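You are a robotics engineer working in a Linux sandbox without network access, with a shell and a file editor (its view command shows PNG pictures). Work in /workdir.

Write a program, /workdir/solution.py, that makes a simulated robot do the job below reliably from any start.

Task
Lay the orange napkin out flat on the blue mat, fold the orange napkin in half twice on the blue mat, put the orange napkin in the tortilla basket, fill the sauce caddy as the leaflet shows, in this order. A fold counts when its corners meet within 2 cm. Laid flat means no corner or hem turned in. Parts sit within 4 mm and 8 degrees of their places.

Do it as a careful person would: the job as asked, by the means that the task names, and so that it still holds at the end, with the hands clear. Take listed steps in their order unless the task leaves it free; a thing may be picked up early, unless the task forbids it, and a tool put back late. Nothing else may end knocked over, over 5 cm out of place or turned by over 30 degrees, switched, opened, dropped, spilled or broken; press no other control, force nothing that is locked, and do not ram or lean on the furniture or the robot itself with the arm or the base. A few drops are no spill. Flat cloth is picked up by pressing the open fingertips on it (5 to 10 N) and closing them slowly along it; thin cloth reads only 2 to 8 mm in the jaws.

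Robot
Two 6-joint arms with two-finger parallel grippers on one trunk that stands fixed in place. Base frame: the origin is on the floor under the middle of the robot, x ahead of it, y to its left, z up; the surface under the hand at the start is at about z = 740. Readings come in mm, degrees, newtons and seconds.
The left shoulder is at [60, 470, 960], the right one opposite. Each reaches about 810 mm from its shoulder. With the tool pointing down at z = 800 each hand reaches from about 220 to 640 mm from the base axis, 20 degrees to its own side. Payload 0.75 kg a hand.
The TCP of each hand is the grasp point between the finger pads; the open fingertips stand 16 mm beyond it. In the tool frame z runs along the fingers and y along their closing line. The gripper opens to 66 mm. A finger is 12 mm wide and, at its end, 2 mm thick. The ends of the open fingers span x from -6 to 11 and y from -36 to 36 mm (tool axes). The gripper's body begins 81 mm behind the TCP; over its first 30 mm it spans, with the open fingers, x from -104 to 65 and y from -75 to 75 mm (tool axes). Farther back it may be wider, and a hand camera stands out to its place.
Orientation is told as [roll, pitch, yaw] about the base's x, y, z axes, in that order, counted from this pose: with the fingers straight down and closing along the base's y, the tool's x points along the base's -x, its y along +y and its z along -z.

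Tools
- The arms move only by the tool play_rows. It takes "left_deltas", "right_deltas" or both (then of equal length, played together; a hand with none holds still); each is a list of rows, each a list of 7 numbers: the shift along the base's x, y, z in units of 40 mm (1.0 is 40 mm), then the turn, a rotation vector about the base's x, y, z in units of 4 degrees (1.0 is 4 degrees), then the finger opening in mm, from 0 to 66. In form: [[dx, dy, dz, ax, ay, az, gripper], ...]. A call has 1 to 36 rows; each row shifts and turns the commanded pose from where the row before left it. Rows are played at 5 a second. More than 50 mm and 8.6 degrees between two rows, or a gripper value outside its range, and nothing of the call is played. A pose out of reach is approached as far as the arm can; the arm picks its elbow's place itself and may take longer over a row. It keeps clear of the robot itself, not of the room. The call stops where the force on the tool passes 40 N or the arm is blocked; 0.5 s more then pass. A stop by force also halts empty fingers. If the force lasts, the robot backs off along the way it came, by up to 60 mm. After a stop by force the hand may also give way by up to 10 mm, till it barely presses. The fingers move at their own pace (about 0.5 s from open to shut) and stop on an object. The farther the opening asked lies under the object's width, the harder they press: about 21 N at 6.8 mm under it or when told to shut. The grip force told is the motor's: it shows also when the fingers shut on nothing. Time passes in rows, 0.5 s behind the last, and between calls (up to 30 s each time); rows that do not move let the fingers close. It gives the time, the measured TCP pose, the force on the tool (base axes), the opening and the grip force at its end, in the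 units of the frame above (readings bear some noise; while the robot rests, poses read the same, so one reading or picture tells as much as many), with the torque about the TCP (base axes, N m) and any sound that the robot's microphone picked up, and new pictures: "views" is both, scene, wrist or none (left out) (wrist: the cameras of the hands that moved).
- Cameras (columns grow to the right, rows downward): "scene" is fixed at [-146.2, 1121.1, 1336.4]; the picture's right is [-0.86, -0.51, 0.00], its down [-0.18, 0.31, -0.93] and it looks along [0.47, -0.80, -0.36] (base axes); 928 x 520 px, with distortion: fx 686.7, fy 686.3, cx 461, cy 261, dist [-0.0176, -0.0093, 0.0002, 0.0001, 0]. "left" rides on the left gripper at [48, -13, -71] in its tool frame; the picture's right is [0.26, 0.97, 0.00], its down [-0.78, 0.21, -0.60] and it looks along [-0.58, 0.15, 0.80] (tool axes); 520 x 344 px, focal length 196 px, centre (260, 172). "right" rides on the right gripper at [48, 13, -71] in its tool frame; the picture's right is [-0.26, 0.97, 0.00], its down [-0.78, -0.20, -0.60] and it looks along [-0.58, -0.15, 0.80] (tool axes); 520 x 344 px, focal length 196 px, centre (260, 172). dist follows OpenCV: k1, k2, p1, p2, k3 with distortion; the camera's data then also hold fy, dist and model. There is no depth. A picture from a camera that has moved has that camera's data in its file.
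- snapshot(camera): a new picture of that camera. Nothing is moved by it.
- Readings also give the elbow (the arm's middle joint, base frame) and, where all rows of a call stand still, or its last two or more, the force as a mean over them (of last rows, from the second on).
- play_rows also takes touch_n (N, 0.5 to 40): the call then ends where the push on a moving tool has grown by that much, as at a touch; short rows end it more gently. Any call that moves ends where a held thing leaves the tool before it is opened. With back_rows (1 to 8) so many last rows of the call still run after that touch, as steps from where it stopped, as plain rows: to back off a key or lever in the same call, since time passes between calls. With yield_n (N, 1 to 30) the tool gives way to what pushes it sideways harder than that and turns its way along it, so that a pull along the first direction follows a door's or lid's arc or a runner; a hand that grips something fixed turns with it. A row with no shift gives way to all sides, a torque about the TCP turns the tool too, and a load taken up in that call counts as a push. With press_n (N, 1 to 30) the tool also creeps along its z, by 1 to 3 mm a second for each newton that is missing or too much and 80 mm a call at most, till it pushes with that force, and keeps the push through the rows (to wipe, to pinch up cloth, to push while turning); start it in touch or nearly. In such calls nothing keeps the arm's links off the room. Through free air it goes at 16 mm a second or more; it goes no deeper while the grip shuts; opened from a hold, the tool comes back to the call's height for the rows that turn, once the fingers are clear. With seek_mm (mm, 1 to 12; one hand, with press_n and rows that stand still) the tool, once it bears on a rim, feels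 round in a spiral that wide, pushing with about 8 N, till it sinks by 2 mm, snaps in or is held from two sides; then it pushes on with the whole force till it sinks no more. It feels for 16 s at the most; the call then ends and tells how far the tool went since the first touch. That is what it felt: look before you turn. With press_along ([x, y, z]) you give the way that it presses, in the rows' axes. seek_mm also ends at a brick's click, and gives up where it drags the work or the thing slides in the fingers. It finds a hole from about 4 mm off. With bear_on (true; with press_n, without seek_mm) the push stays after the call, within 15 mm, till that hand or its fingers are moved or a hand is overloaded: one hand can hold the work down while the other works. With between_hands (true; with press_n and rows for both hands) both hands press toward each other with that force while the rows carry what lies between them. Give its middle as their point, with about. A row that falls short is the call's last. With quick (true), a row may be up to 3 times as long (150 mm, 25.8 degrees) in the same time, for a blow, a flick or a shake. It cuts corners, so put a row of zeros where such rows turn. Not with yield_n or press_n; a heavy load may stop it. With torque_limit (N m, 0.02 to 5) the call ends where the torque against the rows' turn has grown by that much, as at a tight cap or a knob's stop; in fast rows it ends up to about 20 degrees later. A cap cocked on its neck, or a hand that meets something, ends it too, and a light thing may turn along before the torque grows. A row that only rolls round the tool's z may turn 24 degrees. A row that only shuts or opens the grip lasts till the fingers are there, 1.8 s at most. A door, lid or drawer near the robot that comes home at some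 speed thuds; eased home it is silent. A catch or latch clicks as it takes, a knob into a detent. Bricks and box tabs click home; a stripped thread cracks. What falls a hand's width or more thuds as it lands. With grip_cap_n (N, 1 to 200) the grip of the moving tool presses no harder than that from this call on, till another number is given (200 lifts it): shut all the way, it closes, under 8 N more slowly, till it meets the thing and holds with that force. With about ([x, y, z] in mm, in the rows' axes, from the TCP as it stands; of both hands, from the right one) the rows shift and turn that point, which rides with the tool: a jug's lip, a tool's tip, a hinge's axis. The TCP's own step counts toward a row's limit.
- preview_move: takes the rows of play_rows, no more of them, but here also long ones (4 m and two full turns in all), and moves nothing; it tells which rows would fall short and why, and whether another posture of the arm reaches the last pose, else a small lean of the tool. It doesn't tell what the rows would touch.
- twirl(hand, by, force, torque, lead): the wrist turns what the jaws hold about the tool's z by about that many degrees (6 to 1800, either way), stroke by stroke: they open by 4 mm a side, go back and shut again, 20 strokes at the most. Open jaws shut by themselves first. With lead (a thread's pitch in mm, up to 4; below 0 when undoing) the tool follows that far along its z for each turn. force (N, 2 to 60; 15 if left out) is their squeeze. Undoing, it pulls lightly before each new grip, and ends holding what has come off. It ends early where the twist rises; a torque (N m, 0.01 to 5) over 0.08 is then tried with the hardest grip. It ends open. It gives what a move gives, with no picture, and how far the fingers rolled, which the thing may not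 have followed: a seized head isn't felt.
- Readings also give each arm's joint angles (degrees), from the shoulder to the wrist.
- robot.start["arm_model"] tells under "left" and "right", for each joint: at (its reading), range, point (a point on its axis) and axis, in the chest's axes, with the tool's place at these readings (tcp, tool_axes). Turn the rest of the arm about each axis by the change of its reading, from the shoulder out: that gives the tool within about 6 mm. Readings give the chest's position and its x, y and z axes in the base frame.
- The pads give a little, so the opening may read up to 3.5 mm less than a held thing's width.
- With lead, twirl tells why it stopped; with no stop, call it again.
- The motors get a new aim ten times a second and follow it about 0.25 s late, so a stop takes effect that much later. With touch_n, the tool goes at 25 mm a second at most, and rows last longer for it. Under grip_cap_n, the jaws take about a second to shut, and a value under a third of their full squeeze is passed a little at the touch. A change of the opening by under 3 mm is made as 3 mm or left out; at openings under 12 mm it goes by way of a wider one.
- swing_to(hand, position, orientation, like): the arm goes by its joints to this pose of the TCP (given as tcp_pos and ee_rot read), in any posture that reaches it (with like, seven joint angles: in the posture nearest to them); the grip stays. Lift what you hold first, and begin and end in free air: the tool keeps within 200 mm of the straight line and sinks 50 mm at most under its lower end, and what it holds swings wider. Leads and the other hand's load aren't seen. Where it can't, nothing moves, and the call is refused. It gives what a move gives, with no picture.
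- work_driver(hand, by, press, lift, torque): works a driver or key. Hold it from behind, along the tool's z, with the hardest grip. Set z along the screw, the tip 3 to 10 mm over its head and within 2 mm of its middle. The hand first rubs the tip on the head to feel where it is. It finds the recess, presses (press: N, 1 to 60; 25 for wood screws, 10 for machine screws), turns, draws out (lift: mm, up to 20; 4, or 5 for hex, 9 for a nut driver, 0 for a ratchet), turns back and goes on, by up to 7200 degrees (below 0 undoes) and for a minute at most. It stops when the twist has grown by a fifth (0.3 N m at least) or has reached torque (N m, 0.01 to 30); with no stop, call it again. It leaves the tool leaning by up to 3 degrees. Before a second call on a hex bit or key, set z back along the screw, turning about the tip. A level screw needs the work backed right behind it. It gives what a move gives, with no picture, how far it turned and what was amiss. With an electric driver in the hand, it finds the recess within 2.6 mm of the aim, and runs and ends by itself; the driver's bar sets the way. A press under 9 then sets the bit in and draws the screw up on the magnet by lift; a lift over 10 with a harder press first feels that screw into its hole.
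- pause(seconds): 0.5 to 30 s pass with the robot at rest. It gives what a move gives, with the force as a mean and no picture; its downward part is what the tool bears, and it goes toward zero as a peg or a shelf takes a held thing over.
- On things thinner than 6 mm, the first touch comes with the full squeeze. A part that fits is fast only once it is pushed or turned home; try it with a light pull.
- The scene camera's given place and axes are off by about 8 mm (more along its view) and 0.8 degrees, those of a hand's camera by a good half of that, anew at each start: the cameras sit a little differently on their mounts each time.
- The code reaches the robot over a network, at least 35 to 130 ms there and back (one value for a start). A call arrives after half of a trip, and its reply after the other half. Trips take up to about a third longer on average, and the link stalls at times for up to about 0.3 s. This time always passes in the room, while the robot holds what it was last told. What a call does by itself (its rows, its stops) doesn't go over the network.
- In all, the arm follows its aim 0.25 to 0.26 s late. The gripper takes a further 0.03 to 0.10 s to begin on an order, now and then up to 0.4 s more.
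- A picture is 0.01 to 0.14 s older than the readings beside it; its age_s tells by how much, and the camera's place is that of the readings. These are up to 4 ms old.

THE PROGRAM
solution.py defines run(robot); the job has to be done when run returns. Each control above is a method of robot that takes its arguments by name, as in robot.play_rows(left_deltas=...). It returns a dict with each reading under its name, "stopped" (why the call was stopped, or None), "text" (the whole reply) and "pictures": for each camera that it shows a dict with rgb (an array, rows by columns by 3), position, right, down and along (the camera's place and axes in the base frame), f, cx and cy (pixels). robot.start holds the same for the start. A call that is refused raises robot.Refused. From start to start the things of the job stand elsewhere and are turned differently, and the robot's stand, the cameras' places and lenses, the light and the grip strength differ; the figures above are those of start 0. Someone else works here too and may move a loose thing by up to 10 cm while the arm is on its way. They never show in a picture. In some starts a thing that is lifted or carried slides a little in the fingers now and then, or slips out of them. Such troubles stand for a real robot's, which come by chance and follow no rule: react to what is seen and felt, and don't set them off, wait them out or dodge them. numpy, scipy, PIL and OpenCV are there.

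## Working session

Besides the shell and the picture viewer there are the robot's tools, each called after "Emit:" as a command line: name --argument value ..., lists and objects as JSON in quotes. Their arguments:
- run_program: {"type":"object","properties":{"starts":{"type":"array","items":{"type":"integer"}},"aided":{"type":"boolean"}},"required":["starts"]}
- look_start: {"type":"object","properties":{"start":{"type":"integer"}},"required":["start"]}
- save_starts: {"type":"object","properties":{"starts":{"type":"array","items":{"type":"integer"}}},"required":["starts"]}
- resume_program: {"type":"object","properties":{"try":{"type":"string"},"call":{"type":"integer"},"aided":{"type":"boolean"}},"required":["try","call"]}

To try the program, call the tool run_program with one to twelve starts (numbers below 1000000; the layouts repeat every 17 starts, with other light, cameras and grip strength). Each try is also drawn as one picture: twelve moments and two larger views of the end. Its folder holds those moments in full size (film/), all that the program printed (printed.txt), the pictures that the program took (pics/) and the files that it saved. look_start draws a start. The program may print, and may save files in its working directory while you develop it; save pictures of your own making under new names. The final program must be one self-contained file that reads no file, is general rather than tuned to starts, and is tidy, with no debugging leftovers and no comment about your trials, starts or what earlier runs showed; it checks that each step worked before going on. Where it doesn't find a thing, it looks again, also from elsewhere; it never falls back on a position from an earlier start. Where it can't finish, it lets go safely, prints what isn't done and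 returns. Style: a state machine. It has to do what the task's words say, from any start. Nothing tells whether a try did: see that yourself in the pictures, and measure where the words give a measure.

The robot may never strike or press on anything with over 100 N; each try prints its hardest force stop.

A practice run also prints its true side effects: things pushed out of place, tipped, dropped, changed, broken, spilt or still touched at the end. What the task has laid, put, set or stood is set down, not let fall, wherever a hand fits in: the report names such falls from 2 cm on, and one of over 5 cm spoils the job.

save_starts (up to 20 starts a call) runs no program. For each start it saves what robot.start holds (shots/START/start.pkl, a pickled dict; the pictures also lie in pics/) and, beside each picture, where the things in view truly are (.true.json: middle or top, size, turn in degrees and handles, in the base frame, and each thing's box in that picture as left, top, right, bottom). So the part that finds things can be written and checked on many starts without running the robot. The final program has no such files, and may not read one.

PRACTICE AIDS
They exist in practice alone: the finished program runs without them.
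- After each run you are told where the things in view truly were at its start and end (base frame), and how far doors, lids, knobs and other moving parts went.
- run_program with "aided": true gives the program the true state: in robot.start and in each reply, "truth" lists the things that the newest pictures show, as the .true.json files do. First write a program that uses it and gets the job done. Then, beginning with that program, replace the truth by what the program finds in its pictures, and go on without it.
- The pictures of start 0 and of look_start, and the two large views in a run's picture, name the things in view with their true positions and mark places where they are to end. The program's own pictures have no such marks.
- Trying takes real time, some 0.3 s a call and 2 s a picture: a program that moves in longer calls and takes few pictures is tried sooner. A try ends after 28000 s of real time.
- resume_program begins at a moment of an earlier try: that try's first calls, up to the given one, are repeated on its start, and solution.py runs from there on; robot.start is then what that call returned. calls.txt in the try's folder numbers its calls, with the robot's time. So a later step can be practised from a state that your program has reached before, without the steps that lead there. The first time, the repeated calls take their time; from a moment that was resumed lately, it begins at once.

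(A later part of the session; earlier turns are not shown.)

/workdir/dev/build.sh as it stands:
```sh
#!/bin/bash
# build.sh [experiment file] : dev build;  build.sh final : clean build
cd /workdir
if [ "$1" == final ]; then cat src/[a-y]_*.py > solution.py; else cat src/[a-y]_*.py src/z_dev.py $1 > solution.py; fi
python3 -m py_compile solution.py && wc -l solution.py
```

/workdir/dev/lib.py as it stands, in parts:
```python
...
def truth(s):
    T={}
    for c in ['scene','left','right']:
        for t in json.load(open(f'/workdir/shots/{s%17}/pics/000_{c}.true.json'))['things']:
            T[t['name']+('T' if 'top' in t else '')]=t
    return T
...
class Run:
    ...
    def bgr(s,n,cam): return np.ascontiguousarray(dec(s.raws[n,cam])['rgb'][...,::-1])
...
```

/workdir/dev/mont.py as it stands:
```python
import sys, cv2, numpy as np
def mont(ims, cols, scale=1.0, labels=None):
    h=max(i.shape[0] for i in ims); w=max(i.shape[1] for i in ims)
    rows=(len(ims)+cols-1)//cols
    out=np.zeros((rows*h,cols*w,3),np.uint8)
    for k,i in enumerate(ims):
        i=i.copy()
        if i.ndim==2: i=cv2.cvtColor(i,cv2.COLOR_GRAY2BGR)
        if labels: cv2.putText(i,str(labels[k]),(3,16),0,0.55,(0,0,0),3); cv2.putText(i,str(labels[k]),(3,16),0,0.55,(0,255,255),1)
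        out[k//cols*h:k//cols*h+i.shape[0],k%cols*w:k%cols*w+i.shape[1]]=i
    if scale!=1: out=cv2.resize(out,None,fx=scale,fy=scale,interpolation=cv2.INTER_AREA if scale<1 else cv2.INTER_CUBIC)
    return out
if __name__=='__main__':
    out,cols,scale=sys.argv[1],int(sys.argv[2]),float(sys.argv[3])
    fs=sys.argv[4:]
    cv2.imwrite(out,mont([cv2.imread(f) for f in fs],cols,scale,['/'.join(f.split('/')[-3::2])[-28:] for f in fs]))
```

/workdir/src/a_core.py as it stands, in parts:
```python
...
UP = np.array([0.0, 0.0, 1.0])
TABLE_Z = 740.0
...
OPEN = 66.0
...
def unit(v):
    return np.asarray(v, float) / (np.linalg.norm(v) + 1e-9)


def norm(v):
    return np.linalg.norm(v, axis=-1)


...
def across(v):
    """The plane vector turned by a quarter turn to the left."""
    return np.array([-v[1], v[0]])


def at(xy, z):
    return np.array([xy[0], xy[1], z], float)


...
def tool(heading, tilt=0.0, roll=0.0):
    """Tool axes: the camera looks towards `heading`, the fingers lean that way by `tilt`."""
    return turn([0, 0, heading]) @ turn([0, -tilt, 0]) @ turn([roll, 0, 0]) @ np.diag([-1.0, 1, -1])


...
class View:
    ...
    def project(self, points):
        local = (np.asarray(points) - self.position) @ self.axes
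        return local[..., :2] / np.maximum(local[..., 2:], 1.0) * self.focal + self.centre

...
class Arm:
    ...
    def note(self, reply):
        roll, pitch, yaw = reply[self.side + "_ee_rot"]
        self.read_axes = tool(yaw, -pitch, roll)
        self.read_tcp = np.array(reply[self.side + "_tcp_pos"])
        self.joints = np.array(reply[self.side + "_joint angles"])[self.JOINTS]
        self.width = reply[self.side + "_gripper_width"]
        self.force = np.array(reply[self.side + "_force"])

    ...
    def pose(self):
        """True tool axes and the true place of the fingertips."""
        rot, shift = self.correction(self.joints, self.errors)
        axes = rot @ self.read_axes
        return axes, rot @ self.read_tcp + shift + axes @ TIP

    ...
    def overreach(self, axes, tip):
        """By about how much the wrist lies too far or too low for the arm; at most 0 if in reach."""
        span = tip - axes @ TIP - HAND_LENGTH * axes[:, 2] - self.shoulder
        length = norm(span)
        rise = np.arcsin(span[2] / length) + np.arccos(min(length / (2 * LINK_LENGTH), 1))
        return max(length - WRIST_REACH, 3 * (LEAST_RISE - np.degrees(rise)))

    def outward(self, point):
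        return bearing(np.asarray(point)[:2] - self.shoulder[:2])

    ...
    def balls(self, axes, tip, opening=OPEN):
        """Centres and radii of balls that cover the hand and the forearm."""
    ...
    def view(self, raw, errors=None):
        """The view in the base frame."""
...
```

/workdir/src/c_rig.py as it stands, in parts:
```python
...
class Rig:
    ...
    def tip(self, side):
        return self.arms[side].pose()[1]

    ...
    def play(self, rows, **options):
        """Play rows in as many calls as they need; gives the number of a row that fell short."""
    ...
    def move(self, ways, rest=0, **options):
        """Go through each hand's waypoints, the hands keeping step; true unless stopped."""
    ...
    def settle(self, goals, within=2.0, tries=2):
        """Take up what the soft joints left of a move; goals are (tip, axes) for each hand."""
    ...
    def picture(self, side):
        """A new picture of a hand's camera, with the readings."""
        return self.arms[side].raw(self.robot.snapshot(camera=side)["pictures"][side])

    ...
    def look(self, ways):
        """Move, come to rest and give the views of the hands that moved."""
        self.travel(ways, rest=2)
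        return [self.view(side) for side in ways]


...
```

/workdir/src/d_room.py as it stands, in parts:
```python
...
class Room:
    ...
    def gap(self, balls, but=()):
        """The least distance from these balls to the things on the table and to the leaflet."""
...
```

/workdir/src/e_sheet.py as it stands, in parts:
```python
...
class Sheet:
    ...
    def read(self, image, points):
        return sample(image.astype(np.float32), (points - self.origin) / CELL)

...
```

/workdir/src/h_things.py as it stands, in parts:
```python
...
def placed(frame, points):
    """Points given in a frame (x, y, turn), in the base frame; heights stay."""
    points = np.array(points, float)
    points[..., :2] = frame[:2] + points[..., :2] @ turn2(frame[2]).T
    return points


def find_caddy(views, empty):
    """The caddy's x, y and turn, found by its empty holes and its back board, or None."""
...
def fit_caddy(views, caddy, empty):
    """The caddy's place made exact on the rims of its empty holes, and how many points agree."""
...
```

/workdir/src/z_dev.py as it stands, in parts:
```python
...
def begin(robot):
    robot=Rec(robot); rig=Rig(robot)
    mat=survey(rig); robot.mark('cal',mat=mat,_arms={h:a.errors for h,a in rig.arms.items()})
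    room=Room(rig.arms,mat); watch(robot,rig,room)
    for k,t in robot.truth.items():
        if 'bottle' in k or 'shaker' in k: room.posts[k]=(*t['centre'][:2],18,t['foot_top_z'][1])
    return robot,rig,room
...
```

```bash
cd /workdir && cat > dev/c1.py <<'E'
NAMES=['red sauce bottle','green sauce bottle','yellow sauce bottle','salt shaker','pepper shaker','chili shaker']
def stance(room,arm,point,tilt,opening,but):
    best=None; out=arm.outward(point)
    for h in out+np.arange(-140,141,10.0):
        ax=tool(h,tilt); tip=point+12*ax[:,2]
        if max(arm.overreach(ax,tip),arm.overreach(ax,tip+45*UP))>-4: continue
        b=arm.balls(ax,tip,opening); g=room.gap(b,but); bend=np.degrees(np.arccos(unit(b[0][-8]-b[0][-1])@ax[:,2]))
        c=(max(20-g,0)/6)**2+((h-out)/70)**2+(max(35-bend,0)/10)**2+(max(bend-105,0)/5)**2
        if best is None or c<best[0]: best=(c,h,ax,g)
    return best
def run(robot):
    robot,rig,room=begin(robot); arm=rig.arms['right']; V=[]; v=robot.num
    rig.move({'left':pose([340,330,1010],tool(-65,5),OPEN)})
    for x,y,z,h,t in ((520,-400,1040,0,10),(440,-430,1060,0,-12),(290,-430,1060,0,-15),(430,-560,1050,90,-15),(430,-380,1050,90,-15)):
        V+=rig.look({'right':pose([x,y,z],tool(h,t),OPEN)})
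    note('overview'); E=list(range(6)); cad=find_caddy(V,E); cad,n=fit_caddy(V,cad,E); c=robot.truth['sauce caddy']
    off=cad[:2]-c['centre'][:2]; note('caddy',c=cad,off=off,n=n)
    far=placed(cad,[[a,b] for a in (-98,98) for b in (-64,64)])[:,0].max()
    room.mat=np.array([max(room.mat[0],far-188),*room.mat[1:]])
    for k in NAMES: t=robot.truth[k]; room.posts[k]=(*(t['centre'][:2]+off),18,t['foot_top_z'][1])
    for j,p in enumerate(placed(cad,BOARD)): room.posts['b%d'%j]=(*p[:2],6,p[2]+5)
    for i,k in enumerate(NAMES):
        xy=np.array(room.posts[k][:2]); H=122 if i<3 else 68; hole=placed(cad,HOLES[i]); opts=[]
        for tilt in (8,14,20,26,32):
            for g in ((60,),(112,))[v%3==2] if i<3 else (58,):
                a=stance(room,arm,at(xy,TABLE_Z+g),tilt,56,[k]); b=stance(room,arm,at(hole,SEAT_Z+g),tilt,44,[k])
                if a and b: opts.append((a[0]+b[0]+(tilt/20)**2,tilt,g,a,b))
        cost,tilt,g,a,b=min(opts,key=lambda o:o[0]); note('plan',k=k,cost=cost,tilt=tilt,g=g,ha=a[1],ga=a[3],hb=b[1],gb=b[3]); room.but=[k]
        up=lambda ax,p,z: at(p,z+g)+12*ax[:,2]
        rig.move({'right':[pose(at(rig.tip('right'),max(rig.tip('right')[2],905))),pose(at(up(a[2],xy,0),905),a[2],56),pose(at(up(a[2],xy,0),TABLE_Z+H+25))]},rest=2)
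        rig.picture('right'); note('pre',k=k,_xy=xy)
        goal=up(a[2],xy,TABLE_Z)
        rig.move({'right':pose(goal+8*UP,a[2],pace=20)}); rig.move({'right':pose(goal,a[2],pace=5)},rest=1); rig.picture('right'); note('at',err=rig.tip('right')-goal)
        rig.move({'right':[pose(grip=0),pose()]}); note('shut',w=arm.width,f=rig.reply['right_finger_force'])
        rig.move({'right':[pose(up(a[2],xy,TABLE_Z+20),pace=10),pose(up(a[2],xy,882),pace=30),pose(up(b[2],hole,882),b[2],pace=35)]},rest=2); rig.picture('right'); note('high',k=k,w=arm.width,_g=g)
        if arm.width<10: note('LOST',t=robot.truth[k]); print('lost',k); return
        goal=up(b[2],hole,PLATE_Z+10)
        rig.move({'right':pose(goal,b[2],pace=20)},rest=2); view=rig.view('right'); cad2,n=fit_caddy([view],cad,E[i:]); h2=placed(cad2,HOLES[i]); t=robot.truth[k]; c=robot.truth['sauce caddy']
        note('low',k=k,err=rig.tip('right')-goal,dh=h2-hole,n=n,true=np.array(t['centre'][:2])-placed(np.r_[c['centre'][:2],c['yaw']],HOLES[i]),z=t['foot_top_z'][0],tilt=t['tilt'],_g=g)
        goal=up(b[2],h2,PLATE_Z+4); rig.move({'right':pose(goal,b[2],pace=4)}); rig.settle({'right':(goal,b[2])},within=1.2); note('rim',err=rig.tip('right')-goal)
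        if v%3==1: rig.play({'right':[[0]*7]*8},press_n=6,press_along=[0,0,-1],seek_mm=4)
        else: rig.play({'right':[[0.002*(-1)**j,0,0,0,0,0,0] for j in range(12)]},press_n=5,press_along=[0,0,-1])
        e=rig.tip('right')-up(b[2],h2,SEAT_Z); note('pressed',err=e,txt=rig.reply['text'][:0])
        if e[2]>8:
            rig.play({'right':[[0]*7]*8},press_n=6,press_along=[0,0,-1],seek_mm=5); e=rig.tip('right')-up(b[2],h2,SEAT_Z); note('sought',err=e,txt=rig.stopped)
        rig.picture('right'); t=robot.truth[k]; note('in',k=k,z=t['foot_top_z'][0],tilt=t['tilt'])
        if e[2]>8: print('stuck',k); return
        rig.move({'right':[pose(grip=44),pose(),pose(rig.tip('right')+12*UP,pace=6),pose(at(rig.tip('right'),905),pace=25)]})
        room.posts[k]=(*h2,18,SEAT_Z+H)
    rig.look({'right':pose([440,-430,1060],tool(0,-12),OPEN)}); print('done',robot.t)
E
dev/build.sh dev/c1.py; cat dev/fake.py | head -30
```

```text
1528 solution.py
"a kinematic stand-in that only checks that the code runs"
exec(open('/workdir/dev/lib.py').read())
exec(open('/workdir/src/z_dev.py').read())
from scipy.spatial.transform import Rotation as Rot
class Fake:
    class Refused(Exception): pass
    def __init__(s,st):
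        s.start=st; s.r={k:v for k,v in st.items() if k!='pictures'}; s.a={h:Arm(h,st) for h in HANDS}; s.t=0; s.pics=st['pictures']
    def play_rows(s,**k):
        n=0
        for h in HANDS:
            if h+'_deltas' not in k: continue
            a=s.a[h]; R,p,q=a.read_axes,a.read_tcp,a.joints; rows=k[h+'_deltas']; assert 1<=len(rows)<=36 and n in(0,len(rows)); n=len(rows)
            for row in rows:
                f=3 if k.get('quick') else 1
                assert norm(row[:3])*40<=50*f and norm(row[3:6])*4<=8.6*f and 0<=row[6]<=66,row
                p=p+40*np.array(row[:3]); R=turn(4*np.array(row[3:6]))@R; q=a.solve(R,p,q)
                if norm(a.forward(q)[1]-p)>3 or (q<a.limits[:,0]).any() or (q>a.limits[:,1]).any(): print('   unreachable',h,p,q)
            J=np.zeros(7); J[Arm.JOINTS]=q
            s.r.update({h+'_tcp_pos':p,h+'_ee_rot':Rot.from_matrix(R@np.diag([-1.,1,-1])).as_euler('xyz',degrees=True),h+'_joint angles':J,h+'_gripper_width':max(row[6],1.5)}); a.note(s.r)
        s.t+=n*.2+.5; return dict(s.r,t=round(s.t,1),stopped=None,text='',pictures={})
    def snapshot(s,camera): return dict(pictures={camera:dict(s.pics[camera],rgb=s.pics[camera]['rgb'][::20,::20])},text='')
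def fake(run):
    r=Run(run); os.makedirs('/workdir/tmp/x_start0',exist_ok=True); os.chdir('/workdir/tmp/x_start0')
    robot=Rec(Fake(start_of(r.num%17))); rig=Rig(robot); room=Room(rig.arms,r.mat); watch(robot,rig,room)
    for k,t in truth(r.num).items():
        if 'bottle' in k or 'shaker' in k: room.posts[k]=(*t['centre'][:2],18,t['foot_top_z'][1])
    return r,robot,rig,room
```

Emit:
run_program --starts '[0,1,2,4,6,7,9,11]' --aided true

```text
start 0: the program ran to its end; ended at 90 s after 59 calls; force stops 0; side effects: caddy sauce green is still touched; picture: runs/024_start0/film.png
truly, at the start (base frame, mm): orange napkin middle [616.0, 375.0, 756.0], its own corners [[530.0, 439.0, 758.0], [594.0, 327.0, 742.0], [627.0, 339.0, 783.0], [661.0, 456.0, 741.0]], 29% lying open; blue mat top [435.0, -25.0, 742.0], turned -90.0 degrees; tortilla basket top [364.0, 324.0, 745.0], turned -99.0 degrees; sauce caddy middle [503.0, -440.0, 770.0], turned -93.0 degrees; red sauce bottle middle [370.0, -510.0, 801.0], turned -91.0 degrees; green sauce bottle middle [376.0, -275.0, 801.0], turned -39.0 degrees; yellow sauce bottle middle [331.0, -442.0, 801.0], turned -48.0 degrees; salt shaker middle [441.0, -279.0, 774.0], turned 178.0 degrees; pepper shaker middle [265.0, -353.0, 774.0], turned -121.0 degrees; chili shaker middle [279.0, -272.0, 774.0], turned -51.0 degrees; tortilla basket middle [364.0, 324.0, 757.0], turned -99.0 degrees
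truly, at the end (base frame, mm): orange napkin middle [616.0, 375.0, 756.0], its own corners [[530.0, 439.0, 758.0], [594.0, 327.0, 742.0], [627.0, 339.0, 783.0], [661.0, 456.0, 741.0]], 29% lying open; blue mat top [435.0, -25.0, 742.0], turned -90.0 degrees; tortilla basket top [364.0, 324.0, 745.0], turned -99.0 degrees; sauce caddy middle [504.0, -440.0, 770.0], turned -94.0 degrees; red sauce bottle middle [536.0, -376.0, 807.0], turned -163.0 degrees; green sauce bottle middle [532.0, -442.0, 828.0], turned -4.0 degrees; yellow sauce bottle middle [331.0, -442.0, 801.0], turned -48.0 degrees; salt shaker middle [441.0, -279.0, 774.0], turned 178.0 degrees; pepper shaker middle [265.0, -353.0, 774.0], turned -121.0 degrees; chili shaker middle [279.0, -272.0, 774.0], turned -51.0 degrees; tortilla basket middle [364.0, 324.0, 757.0], turned -99.0 degrees; sauce caddy leaflet middle [753.0, -126.0, 873.0], turned -99.0 degrees
stuck green sauce bottle

start 1: the program ran to its end; ended at 191 s after 88 calls; force stops 0; side effects: caddy salt is still touched; picture: runs/024_start1/film.png
truly, at the start (base frame, mm): orange napkin middle [632.0, 350.0, 757.0], its own corners [[578.0, 420.0, 750.0], [616.0, 300.0, 742.0], [625.0, 305.0, 773.0], [661.0, 452.0, 741.0]], 29% lying open; blue mat top [435.0, -25.0, 742.0], turned -90.0 degrees; tortilla basket top [371.0, 336.0, 745.0], turned -105.0 degrees; sauce caddy middle [524.0, -326.0, 770.0], turned 4.0 degrees; red sauce bottle middle [431.0, -456.0, 801.0], turned -97.0 degrees; green sauce bottle middle [525.0, -538.0, 801.0], turned -116.0 degrees; yellow sauce bottle middle [304.0, -421.0, 801.0], turned -2.0 degrees; salt shaker middle [319.0, -536.0, 774.0], turned -150.0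 degrees; pepper shaker middle [358.0, -344.0, 774.0], turned -111.0 degrees; chili shaker middle [305.0, -280.0, 774.0], turned 34.0 degrees; tortilla basket middle [371.0, 336.0, 757.0], turned -105.0 degrees
truly, at the end (base frame, mm): orange napkin middle [632.0, 350.0, 757.0], its own corners [[578.0, 420.0, 750.0], [616.0, 300.0, 742.0], [625.0, 305.0, 773.0], [661.0, 452.0, 741.0]], 29% lying open; blue mat top [435.0, -25.0, 742.0], turned -90.0 degrees; tortilla basket top [371.0, 336.0, 745.0], turned -105.0 degrees; sauce caddy middle [527.0, -324.0, 770.0], turned 3.0 degrees; red sauce bottle middle [461.0, -302.0, 807.0], turned -17.0 degrees; green sauce bottle middle [526.0, -296.0, 807.0], turned 42.0 degrees; yellow sauce bottle middle [593.0, -292.0, 807.0], turned 64.0 degrees; salt shaker middle [461.0, -379.0, 802.0], turned -34.0 degrees; pepper shaker middle [358.0, -344.0, 774.0], turned -111.0 degrees; chili shaker middle [305.0, -280.0, 774.0], turned 34.0 degrees; tortilla basket middle [371.0, 336.0, 757.0], turned -105.0 degrees; sauce caddy leaflet middle [766.0, -216.0, 873.0], turned -89.0 degrees
stuck salt shaker

start 2: the program ran to its end; ended at 73 s after 43 calls; force stops 0; side effects: caddy sauce red is still touched; picture: runs/024_start2/film.png
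truly, at the start (base frame, mm): orange napkin middle [658.0, 301.0, 759.0], its own corners [[594.0, 377.0, 741.0], [626.0, 243.0, 742.0], [650.0, 278.0, 783.0], [682.0, 394.0, 741.0]], 28% lying open; blue mat top [435.0, -25.0, 742.0], turned -90.0 degrees; tortilla basket top [391.0, 338.0, 745.0], turned -95.0 degrees; sauce caddy middle [577.0, -348.0, 770.0], turned 163.0 degrees; red sauce bottle middle [299.0, -459.0, 801.0], turned -44.0 degrees; green sauce bottle middle [379.0, -415.0, 801.0], turned 96.0 degrees; yellow sauce bottle middle [410.0, -481.0, 801.0], turned 113.0 degrees; salt shaker middle [354.0, -280.0, 774.0], turned 141.0 degrees; pepper shaker middle [391.0, -574.0, 774.0], turned -77.0 degrees; chili shaker middle [345.0, -347.0, 774.0], turned -110.0 degrees; tortilla basket middle [391.0, 338.0, 757.0], turned -95.0 degrees
truly, at the end (base frame, mm): orange napkin middle [658.0, 301.0, 759.0], its own corners [[594.0, 377.0, 741.0], [626.0, 243.0, 742.0], [650.0, 278.0, 783.0], [682.0, 394.0, 741.0]], 28% lying open; blue mat top [435.0, -25.0, 742.0], turned -90.0 degrees; tortilla basket top [391.0, 338.0, 745.0], turned -95.0 degrees; sauce caddy middle [577.0, -348.0, 770.0], turned 163.0 degrees; red sauce bottle middle [634.0, -393.0, 828.0], turned -38.0 degrees; green sauce bottle middle [379.0, -415.0, 801.0], turned 96.0 degrees; yellow sauce bottle middle [410.0, -481.0, 801.0], turned 113.0 degrees; salt shaker middle [354.0, -280.0, 774.0], turned 141.0 degrees; pepper shaker middle [391.0, -574.0, 774.0], turned -77.0 degrees; chili shaker middle [345.0, -347.0, 774.0], turned -110.0 degrees; sauce caddy leaflet middle [802.0, -230.0, 873.0], turned -90.0 degrees; tortilla basket middle [391.0, 338.0, 757.0],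 turned -95.0 degrees
stuck red sauce bottle

start 4: the program ran to its end; ended at 79 s after 43 calls; force stops 0; side effects: caddy sauce red is still touched; picture: runs/024_start4/film.png
truly, at the start (base frame, mm): orange napkin middle [628.0, 335.0, 756.0], its own corners [[582.0, 427.0, 751.0], [574.0, 306.0, 741.0], [659.0, 315.0, 768.0], [690.0, 407.0, 741.0]], 29% lying open; blue mat top [435.0, -25.0, 742.0], turned -90.0 degrees; tortilla basket top [395.0, 329.0, 745.0], turned -85.0 degrees; sauce caddy middle [588.0, -372.0, 770.0], turned 93.0 degrees; red sauce bottle middle [245.0, -315.0, 801.0], turned -98.0 degrees; green sauce bottle middle [287.0, -498.0, 801.0], turned 110.0 degrees; yellow sauce bottle middle [373.0, -406.0, 801.0], turned -167.0 degrees; salt shaker middle [387.0, -318.0, 774.0], turned 5.0 degrees; pepper shaker middle [408.0, -506.0, 774.0], turned 126.0 degrees; chili shaker middle [289.0, -431.0, 774.0], turned 150.0 degrees; sauce caddy leaflet middle [789.0, -250.0, 873.0], turned -86.0 degrees; tortilla basket middle [395.0, 329.0, 757.0], turned -85.0 degrees
truly, at the end (base frame, mm): orange napkin middle [628.0, 335.0, 756.0], its own corners [[582.0, 427.0, 751.0], [574.0, 306.0, 741.0], [659.0, 315.0, 768.0], [690.0, 407.0, 741.0]], 29% lying open; blue mat top [435.0, -25.0, 742.0], turned -90.0 degrees; tortilla basket top [395.0, 329.0, 745.0], turned -85.0 degrees; sauce caddy middle [567.0, -382.0, 770.0], turned 87.0 degrees; red sauce bottle middle [560.0, -443.0, 814.0], turned -93.0 degrees; green sauce bottle middle [287.0, -498.0, 801.0], turned 110.0 degrees; yellow sauce bottle middle [373.0, -406.0, 801.0], turned -167.0 degrees; salt shaker middle [387.0, -318.0,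 774.0], turned 5.0 degrees; pepper shaker middle [408.0, -506.0, 774.0], turned 126.0 degrees; chili shaker middle [289.0, -431.0, 774.0], turned 150.0 degrees; tortilla basket middle [395.0, 329.0, 757.0], turned -85.0 degrees; sauce caddy leaflet middle [789.0, -250.0, 873.0], turned -86.0 degrees
stuck red sauce bottle

start 6: the program ran to its end; ended at 94 s after 60 calls; force stops 0; side effects: caddy sauce green is still touched; picture: runs/024_start6/film.png
truly, at the start (base frame, mm): orange napkin middle [645.0, 225.0, 755.0], its own corners [[578.0, 315.0, 753.0], [599.0, 180.0, 742.0], [637.0, 208.0, 782.0], [689.0, 306.0, 741.0]], 29% lying open; blue mat top [485.0, -75.0, 742.0], turned -90.0 degrees; tortilla basket top [398.0, 312.0, 745.0], turned -95.0 degrees; sauce caddy middle [629.0, -454.0, 770.0], turned 124.0 degrees; red sauce bottle middle [420.0, -589.0, 801.0], turned -160.0 degrees; green sauce bottle middle [484.0, -305.0, 801.0], turned -82.0 degrees; yellow sauce bottle middle [411.0, -353.0, 801.0], turned 119.0 degrees; salt shaker middle [334.0, -353.0, 774.0], turned 61.0 degrees; pepper shaker middle [440.0, -418.0, 774.0], turned -76.0 degrees; chili shaker middle [363.0, -436.0, 774.0], turned -93.0 degrees; tortilla basket middle [398.0, 312.0, 757.0], turned -95.0 degrees
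truly, at the end (base frame, mm): orange napkin middle [645.0, 225.0, 755.0], its own corners [[578.0, 315.0, 753.0], [599.0, 180.0, 742.0], [637.0, 208.0, 782.0], [689.0, 306.0, 741.0]], 29% lying open; blue mat top [485.0, -75.0, 742.0], turned -90.0 degrees; tortilla basket top [398.0, 312.0, 745.0], turned -95.0 degrees; sauce caddy middle [632.0, -454.0, 770.0], turned 125.0 degrees; red sauce bottle middle [649.0, -524.0, 807.0], turned -113.0 degrees; green sauce bottle middle [613.0, -469.0, 828.0], turned -80.0 degrees; yellow sauce bottle middle [411.0, -353.0, 801.0], turned 119.0 degrees; salt shaker middle [334.0, -353.0, 774.0], turned 61.0 degrees; pepper shaker middle [440.0, -418.0, 774.0], turned -76.0 degrees; chili shaker middle [363.0, -436.0, 774.0], turned -93.0 degrees; tortilla basket middle [398.0, 312.0, 757.0], turned -95.0 degrees; sauce caddy leaflet middle [852.0, -280.0, 873.0], turned -90.0 degrees
stuck green sauce bottle

start 7: the program ran to its end; ended at 239 s after 122 calls; force stops 0; side effects: none; picture: runs/024_start7/film.png
truly, at the start (base frame, mm): orange napkin middle [664.0, 321.0, 757.0], its own corners [[572.0, 371.0, 752.0], [631.0, 256.0, 742.0], [662.0, 281.0, 772.0], [686.0, 397.0, 741.0]], 29% lying open; blue mat top [485.0, -75.0, 742.0], turned -90.0 degrees; tortilla basket top [396.0, 308.0, 745.0], turned -89.0 degrees; sauce caddy middle [626.0, -377.0, 771.0], turned 51.0 degrees; red sauce bottle middle [320.0, -448.0, 801.0], turned -134.0 degrees; green sauce bottle middle [533.0, -607.0, 801.0], turned 72.0 degrees; yellow sauce bottle middle [419.0, -385.0, 801.0], turned -6.0 degrees; salt shaker middle [372.0, -513.0, 774.0], turned -80.0 degrees; pepper shaker middle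 [424.0, -324.0, 774.0], turned -47.0 degrees; chili shaker middle [330.0, -320.0, 774.0], turned -116.0 degrees; tortilla basket middle [396.0, 308.0, 757.0], turned -89.0 degrees
truly, at the end (base frame, mm): orange napkin middle [664.0, 321.0, 757.0], its own corners [[572.0, 371.0, 752.0], [631.0, 256.0, 742.0], [662.0, 281.0, 772.0], [686.0, 397.0, 741.0]], 29% lying open; blue mat top [485.0, -75.0, 742.0], turned -90.0 degrees; tortilla basket top [396.0, 308.0, 745.0], turned -89.0 degrees; sauce caddy middle [630.0, -376.0, 771.0], turned 52.0 degrees; red sauce bottle middle [569.0, -412.0, 808.0], turned -131.0 degrees; green sauce bottle middle [610.0, -360.0, 808.0], turned 71.0 degrees; yellow sauce bottle middle [650.0, -307.0, 809.0], turned -122.0 degrees; salt shaker middle [618.0, -450.0, 780.0], turned 61.0 degrees; pepper shaker middle [658.0, -398.0, 781.0], turned 65.0 degrees; chili shaker middle [697.0, -345.0, 781.0], turned -36.0 degrees; tortilla basket middle [396.0, 308.0, 757.0], turned -89.0 degrees
done 238.8

start 9: the program ran to its end; ended at 44 s after 37 calls; force stops 0; side effects: none; picture: runs/024_start9/film.png
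truly, at the start (base frame, mm): orange napkin middle [587.0, 296.0, 753.0], its own corners [[525.0, 366.0, 755.0], [542.0, 254.0, 742.0], [633.0, 287.0, 770.0], [664.0, 394.0, 741.0]], 32% lying open; blue mat top [435.0, -25.0, 742.0], turned -90.0 degrees; tortilla basket top [365.0, 345.0, 745.0], turned -99.0 degrees; sauce caddy middle [468.0, -459.0, 770.0], turned -111.0 degrees; red sauce bottle middle [327.0, -444.0, 801.0], turned -94.0 degrees; green sauce bottle middle [504.0, -286.0, 801.0], turned -124.0 degrees; yellow sauce bottle middle [268.0, -276.0, 801.0], turned -46.0 degrees; salt shaker middle [249.0, -380.0, 774.0], turned -177.0 degrees; pepper shaker middle [261.0, -466.0, 774.0], turned 154.0 degrees; chili shaker middle [319.0, -373.0, 774.0], turned -65.0 degrees; tortilla basket middle [365.0, 345.0, 757.0], turned -99.0 degrees
truly, at the end (base frame, mm): orange napkin middle [587.0, 296.0, 753.0], its own corners [[525.0, 366.0, 755.0], [542.0, 254.0, 742.0], [633.0, 287.0, 770.0], [664.0, 394.0, 741.0]], 32% lying open; blue mat top [435.0, -25.0, 742.0], turned -90.0 degrees; tortilla basket top [365.0, 345.0, 745.0], turned -99.0 degrees; sauce caddy middle [468.0, -459.0, 770.0], turned -111.0 degrees; red sauce bottle middle [324.0, -444.0, 801.0], turned -89.0 degrees; green sauce bottle middle [504.0, -286.0, 801.0], turned -124.0 degrees; yellow sauce bottle middle [268.0, -276.0, 801.0], turned -46.0 degrees; salt shaker middle [249.0, -380.0, 774.0], turned -177.0 degrees; pepper shaker middle [261.0, -466.0, 774.0], turned 154.0 degrees; chili shaker middle [319.0, -373.0, 774.0], turned -65.0 degrees; tortilla basket middle [365.0, 345.0, 757.0], turned -99.0 degrees
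lost red sauce bottle

start 11: the program ran to its end; ended at 72 s after 45 calls; force stops 0; side effects: caddy sauce red is still touched; picture: runs/024_start11/film.png
truly, at the start (base frame, mm): orange napkin middle [651.0, 311.0, 755.0], its own corners [[594.0, 389.0, 755.0], [611.0, 269.0, 741.0], [699.0, 312.0, 763.0], [711.0, 398.0, 741.0]], 27% lying open; blue mat top [435.0, -25.0, 742.0], turned -90.0 degrees; tortilla basket top [374.0, 365.0, 745.0], turned -81.0 degrees; sauce caddy middle [595.0, -357.0, 770.0], turned -95.0 degrees; red sauce bottle middle [401.0, -395.0, 801.0], turned -176.0 degrees; green sauce bottle middle [366.0, -308.0, 801.0], turned -139.0 degrees; yellow sauce bottle middle [256.0, -374.0, 801.0], turned -155.0 degrees; salt shaker middle [277.0, -299.0, 774.0], turned 17.0 degrees; pepper shaker middle [335.0, -379.0, 774.0], turned -110.0 degrees; chili shaker middle [433.0, -541.0, 774.0], turned -46.0 degrees
truly, at the end (base frame, mm): orange napkin middle [651.0, 311.0, 755.0], its own corners [[594.0, 389.0, 755.0], [611.0, 269.0, 741.0], [699.0, 312.0, 763.0], [711.0, 398.0, 741.0]], 27% lying open; blue mat top [435.0, -25.0, 742.0], turned -90.0 degrees; sauce caddy middle [595.0, -357.0, 770.0], turned -95.0 degrees; red sauce bottle middle [629.0, -296.0, 828.0], turned -171.0 degrees; green sauce bottle middle [366.0, -308.0, 801.0], turned -139.0 degrees; yellow sauce bottle middle [256.0, -374.0, 801.0], turned -155.0 degrees; salt shaker middle [277.0, -299.0, 774.0], turned 17.0 degrees; pepper shaker middle [335.0, -379.0, 774.0], turned -110.0 degrees; chili shaker middle [433.0, -541.0, 774.0], turned -46.0 degrees; sauce caddy leaflet middle [797.0, -260.0, 873.0], turned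 -91.0 degrees; tortilla basket middle [374.0, 365.0, 757.0], turned -81.0 degrees
stuck red sauce bottle
```

```bash
cd /workdir; for s in 0 1 2 4 7 9; do echo "-- $s"; grep -E "^== (plan|low|rim|pressed|sought|in|LOST|shut)|left the" runs/024_start$s/dev.txt | sed 's/ C\[.*//; s/ C \[.*//' | tr -d "'" | sed 's/ sauce bottle//; s/== //; s/, txt: }//; s/k: //' | tr '\n' ' ' | sed 's/plan/\nplan/g' | cut -c1-520 | head -4; echo; done; grep -A8 "== shut" runs/024_start9/dev.txt | cut -c1-200
```

```text
-- 0

plan {red, cost: 1.6, tilt: 8, g: 60, ha: 73.2, ga: 22.2, hb: 1.3, gb: 18.4} shut {w: 35.4, f: 20.7} low {red, err: [-0.5, 0.0, 1.3], dh: [1.3, -0.2], n: 197, true: [-1.9, 0.5], z: 778.0, tilt: 2} rim {err: [-0.5, -1.1, -0.8]} pressed {err: [3.7, 0.8, 0.5] in {red, z: 746.0, tilt: 1} 
plan {green, cost: 4.0, tilt: 14, g: 60, ha: -8.7, ga: 38.6, hb: 23.7, gb: 9.5} shut {w: 35.0, f: 20.7} low {green, err: [1.8, -0.7, 2.3], dh: [2.4, -0.3], n: 111, true: [1.6, 0.9], z: 780.0, tilt: 0} rim {err: [0.3, -0.5, 0.1]} pressed {err: [1.9, -0.0, 21.8] sought {err: [0.1, -1.4, 19.1], txt: None} in {green, z: 764.0, tilt: 9} 

-- 1

plan {red, cost: 1.1, tilt: 8, g: 60, ha: 1.5, ga: 35.7, hb: 82.3, gb: 17.1} shut {w: 34.7, f: 32.7} low {red, err: [-0.1, 1.0, 0.5], dh: [0.7, 1.3], n: 195, true: [-0.2, 0.2], z: 779.0, tilt: 1} rim {err: [-1.0, -1.0, -0.7]} pressed {err: [4.3, 1.0, -1.4] in {red, z: 746.0, tilt: 0} 
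plan {green, cost: 5.3, tilt: 26, g: 60, ha: -48.8, ga: 88.0, hb: 109.8, gb: 12.3} shut {w: 34.9, f: 32.9} low {green, err: [-0.4, 0.1, 1.3], dh: [4.0, 2.9], n: 72, true: [-4.6, -3.5], z: 782.0, tilt: 1} rim {err: [0.4, -0.5, -0.7]} pressed {err: [2.1, 1.0, -2.4] in {green, z: 746.0, tilt: 1} 
plan {yellow, cost: 10.1, tilt: 8, g: 60, ha: 60.3, ga: 64.9, hb: 127.9, gb: 4.5} shut {w: 34.7, f: 33.2} low {yellow, err: [-0.7, 0.8, 0.4], dh: [4.2, 2.5], n: 113, true: [-8.5, 0.1], z: 778.0, tilt: 0} rim {err: [-0.0, -0.7, 0.3]} pressed {err: [4.3, 0.0, -0.3] in {yellow, z: 746.0, tilt: 0} 

-- 2

plan {red, cost: 0.2, tilt: 8, g: 112, ha: 2.3, ga: 56.2, hb: 7.5, gb: 49.3} shut {w: 20.1, f: 26.2} low {red, err: [-1.4, 0.0, 1.6], dh: [0.5, 0.4], n: 74, true: [-0.1, 1.6], z: 781.0, tilt: 2} rim {err: [-0.5, 1.0, -0.2]} pressed {err: [4.9, 1.9, 20.2] sought {err: [-1.8, -1.7, 18.5], txt: None} in {red, z: 766.0, tilt: 5} 

-- 4

plan {red, cost: 1.0, tilt: 8, g: 60, ha: 0.2, ga: 48.1, hb: 4.5, gb: 21.3} shut {w: 34.9, f: 21.3} low {red, err: [0.0, -0.7, 2.0], dh: [-1.1, 0.5], n: 131, true: [0.0, -1.7], z: 777.0, tilt: 1} rim {err: [-0.7, 0.0, -0.5]} pressed {err: [-4.6, -1.3, 18.1] sought {err: [-7.3, -3.7, 9.4], txt: stopped in row 8 (right hand): it sank and bears again, or is held from two sides; the commanded pose is now the measured one} in {red, z: 752.0, tilt: 34} 

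-- 7

plan {red, cost: 1.3, tilt: 8, g: 60, ha: -34.8, ga: 37.9, hb: -33.0, gb: 18.8} shut {w: 34.8, f: 31.3} low {red, err: [0.0, -0.6, -0.1], dh: [1.3, 1.1], n: 162, true: [0.9, -0.0], z: 778.0, tilt: 1} rim {err: [0.1, -0.2, -0.5]} pressed {err: [0.3, -0.2, -0.2] in {red, z: 746.0, tilt: 1} 
plan {green, cost: 4.5, tilt: 26, g: 60, ha: -56.2, ga: 61.9, hb: -58.3, gb: 12.7} shut {w: 34.8, f: 31.3} low {green, err: [-0.3, 0.6, 2.7], dh: [1.5, -0.3], n: 98, true: [1.4, 0.7], z: 781.0, tilt: 1} rim {err: [-0.7, 0.7, -3.4]} pressed {err: [0.2, -0.2, 0.4] in {green, z: 747.0, tilt: 1} 
plan {yellow, cost: 5.1, tilt: 26, g: 60, ha: 63.7, ga: 30.9, hb: -54.4, gb: 11.9} shut {w: 34.8, f: 30.9} low {yellow, err: [0.1, -2.0, -0.2], dh: [1.5, -0.2], n: 46, true: [1.8, -2.6], z: 779.0, tilt: 1} rim {err: [-1.7, -0.1, -3.2]} pressed {err: [-0.6, 2.4, -0.1] in {yellow, z: 747.0, tilt: 1} 

-- 9

plan {red, cost: 1.1, tilt: 8, g: 60, ha: 45.4, ga: 25.2, hb: -22.2, gb: 20.7} shut {w: 35.0, f: 22.4} 36 play_ w5 t 43.6  stopped in row 7 (right hand): the held thing left the tool; the commanded pose is now the measured one r [ 328 -442  898] [-2 -7 44] F[ 0  1 -2] w0.0 LOST {t: {name: red, centre: [324.0, -444.0, 801.0], size: [36.0, 36.0, 122.0], yaw: -89.0, tilt: 0, foot_top_z: [740.0, 862.0]}} 

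== shut {'w': 35.0, 'f': 22.4} C[[525,366,755],[542,254,742],[633,287,770],[664,394,741]] P[97,111,113,134,142,186] o0.32
36 play_ w5 t 43.6  stopped in row 7 (right hand): the held thing left the tool; the commanded pose is now the measured one r [ 328 -442  898] [-2 -7 44] F[ 0  1 -2] w0.0 C [[525,366,755],[542,254,742
   miss {'r': [-191.4, -33.6, -46.6]}
37 snaps w2 t None {'camera': 'right'}  C [[525,366,755],[542,254,742],[633,287,770],[664,394,741]] 0.32 
== high {'k': 'red sauce bottle', 'w': 0.0} C[[525,366,755],[542,254,742],[633,287,770],[664,394,741]] P[97,111,113,134,142,186] o0.32
== LOST {'t': {'name': 'red sauce bottle', 'centre': [324.0, -444.0, 801.0], 'size': [36.0, 36.0, 122.0], 'yaw': -89.0, 'tilt': 0, 'foot_top_z': [740.0, 862.0]}} C[[525,366,755],[542,254,742],[633,287
```

```bash
cd /workdir && python3 - <<'E'
exec(open('dev/lib.py').read())
R=Run('024_start7'); rows=[]
for j in (0,3):
    rows.append(np.hstack([R.bgr(R.at(m)[j],'right')[:260,100:420] for m in ('pre','at','high','low')]))
n=R.at('overview')[0]
rows.append(np.hstack([cv2.resize(R.bgr(k,'right'),(427,282)) for k in (n-8,n-6,n-4)])[:,:1280])
cv2.imwrite('tmp/a.png',cv2.resize(np.vstack(rows),None,fx=1.15,fy=1.15,interpolation=cv2.INTER_CUBIC))
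E
```

```text
(no output)
```

View /workdir/tmp/a.png

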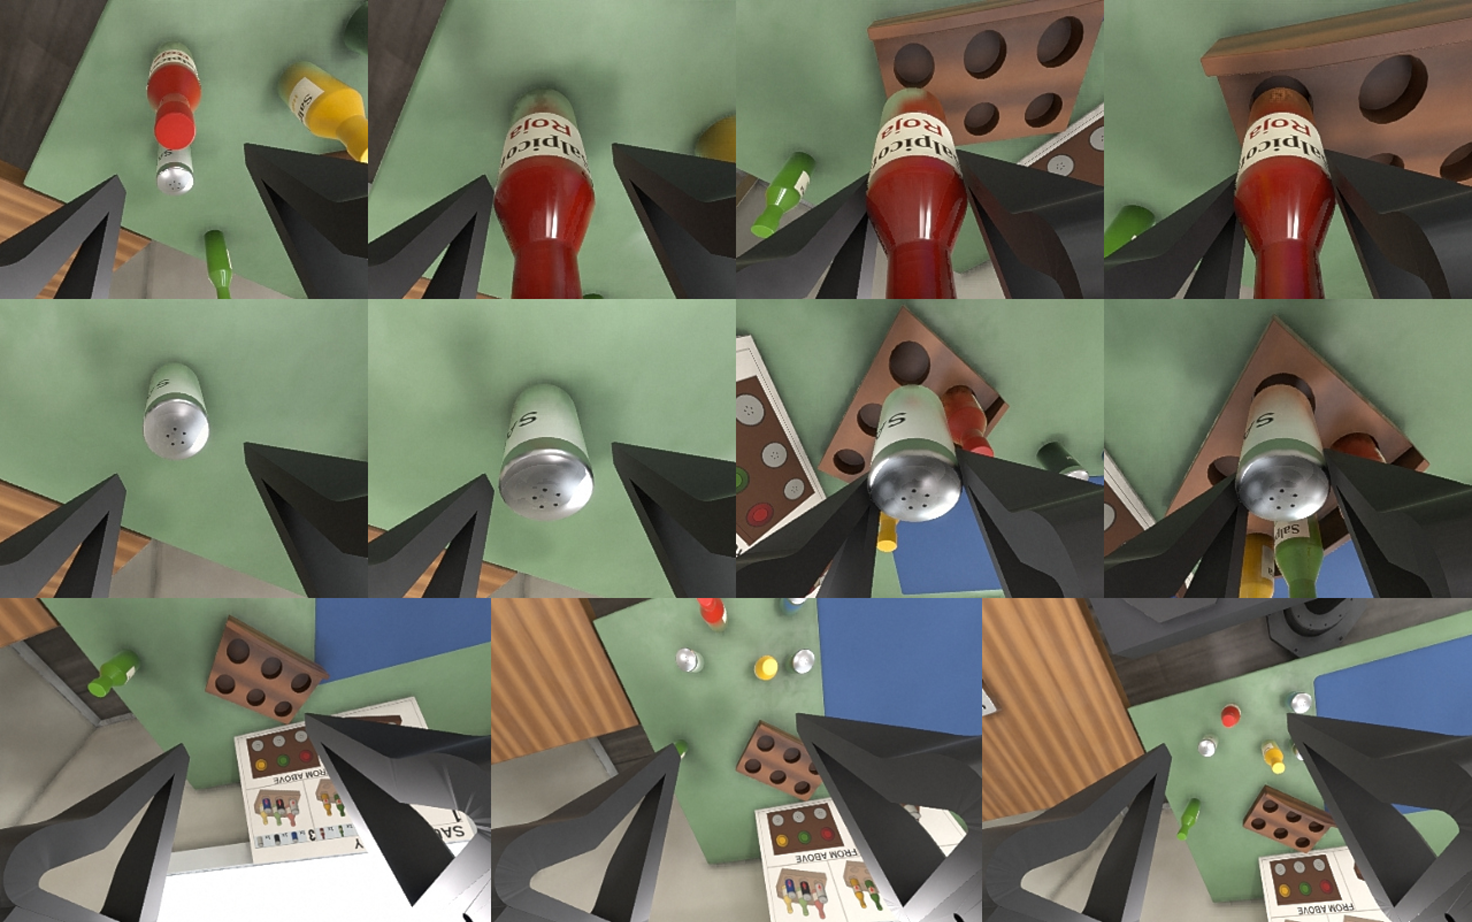

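```bash
cd /workdir && python3 - <<'E'
exec(open('dev/lib.py').read())
R=Run('024_start7'); ims=[]
off=[k for n,k in R.marks if k['name']=='caddy'][0]['off']; T=truth(7)
def side(n,k):
    v=R.view(n,'right'); c=np.array(T[k]['centre'][:2])+off; d=unit(c-v.position[:2]); a=across(d)
    U,Z=np.meshgrid(np.arange(-30,30,1/3),np.arange(140,-10,-1/3)); P=np.dstack([c+U[...,None]*a,Z+740]); px=v.project(P).astype(np.float32)
    im=cv2.remap(np.ascontiguousarray(v.rgb[...,::-1]),px[...,0],px[...,1],cv2.INTER_CUBIC)
    for z in range(0,131,10): cv2.line(im,(0,(140-z)*3),(12 if z%50 else 24,(140-z)*3),(0,0,0),1)
    for u in (-18,-10,0,10,18): cv2.line(im,(90+3*u,0),(90+3*u,14),(0,0,0),1)
    cv2.putText(im,'%d'%np.degrees(np.arctan2(v.position[2]-820,norm(c-v.position[:2]))),(140,440),0,.5,(0,0,0),1)
    return im
P=R.at('pre'); A=R.at('at')
ims=[side(A[0],'green sauce bottle'),side(P[0],'yellow sauce bottle'),side(P[0],'red sauce bottle'),side(P[1],'green sauce bottle'),side(P[3],'salt shaker'),side(P[4],'pepper shaker'),side(P[5],'chili shaker'),side(A[2],'chili shaker')]
cv2.imwrite('tmp/a.png',np.hstack(ims))
E
```

```text
(no output)
```

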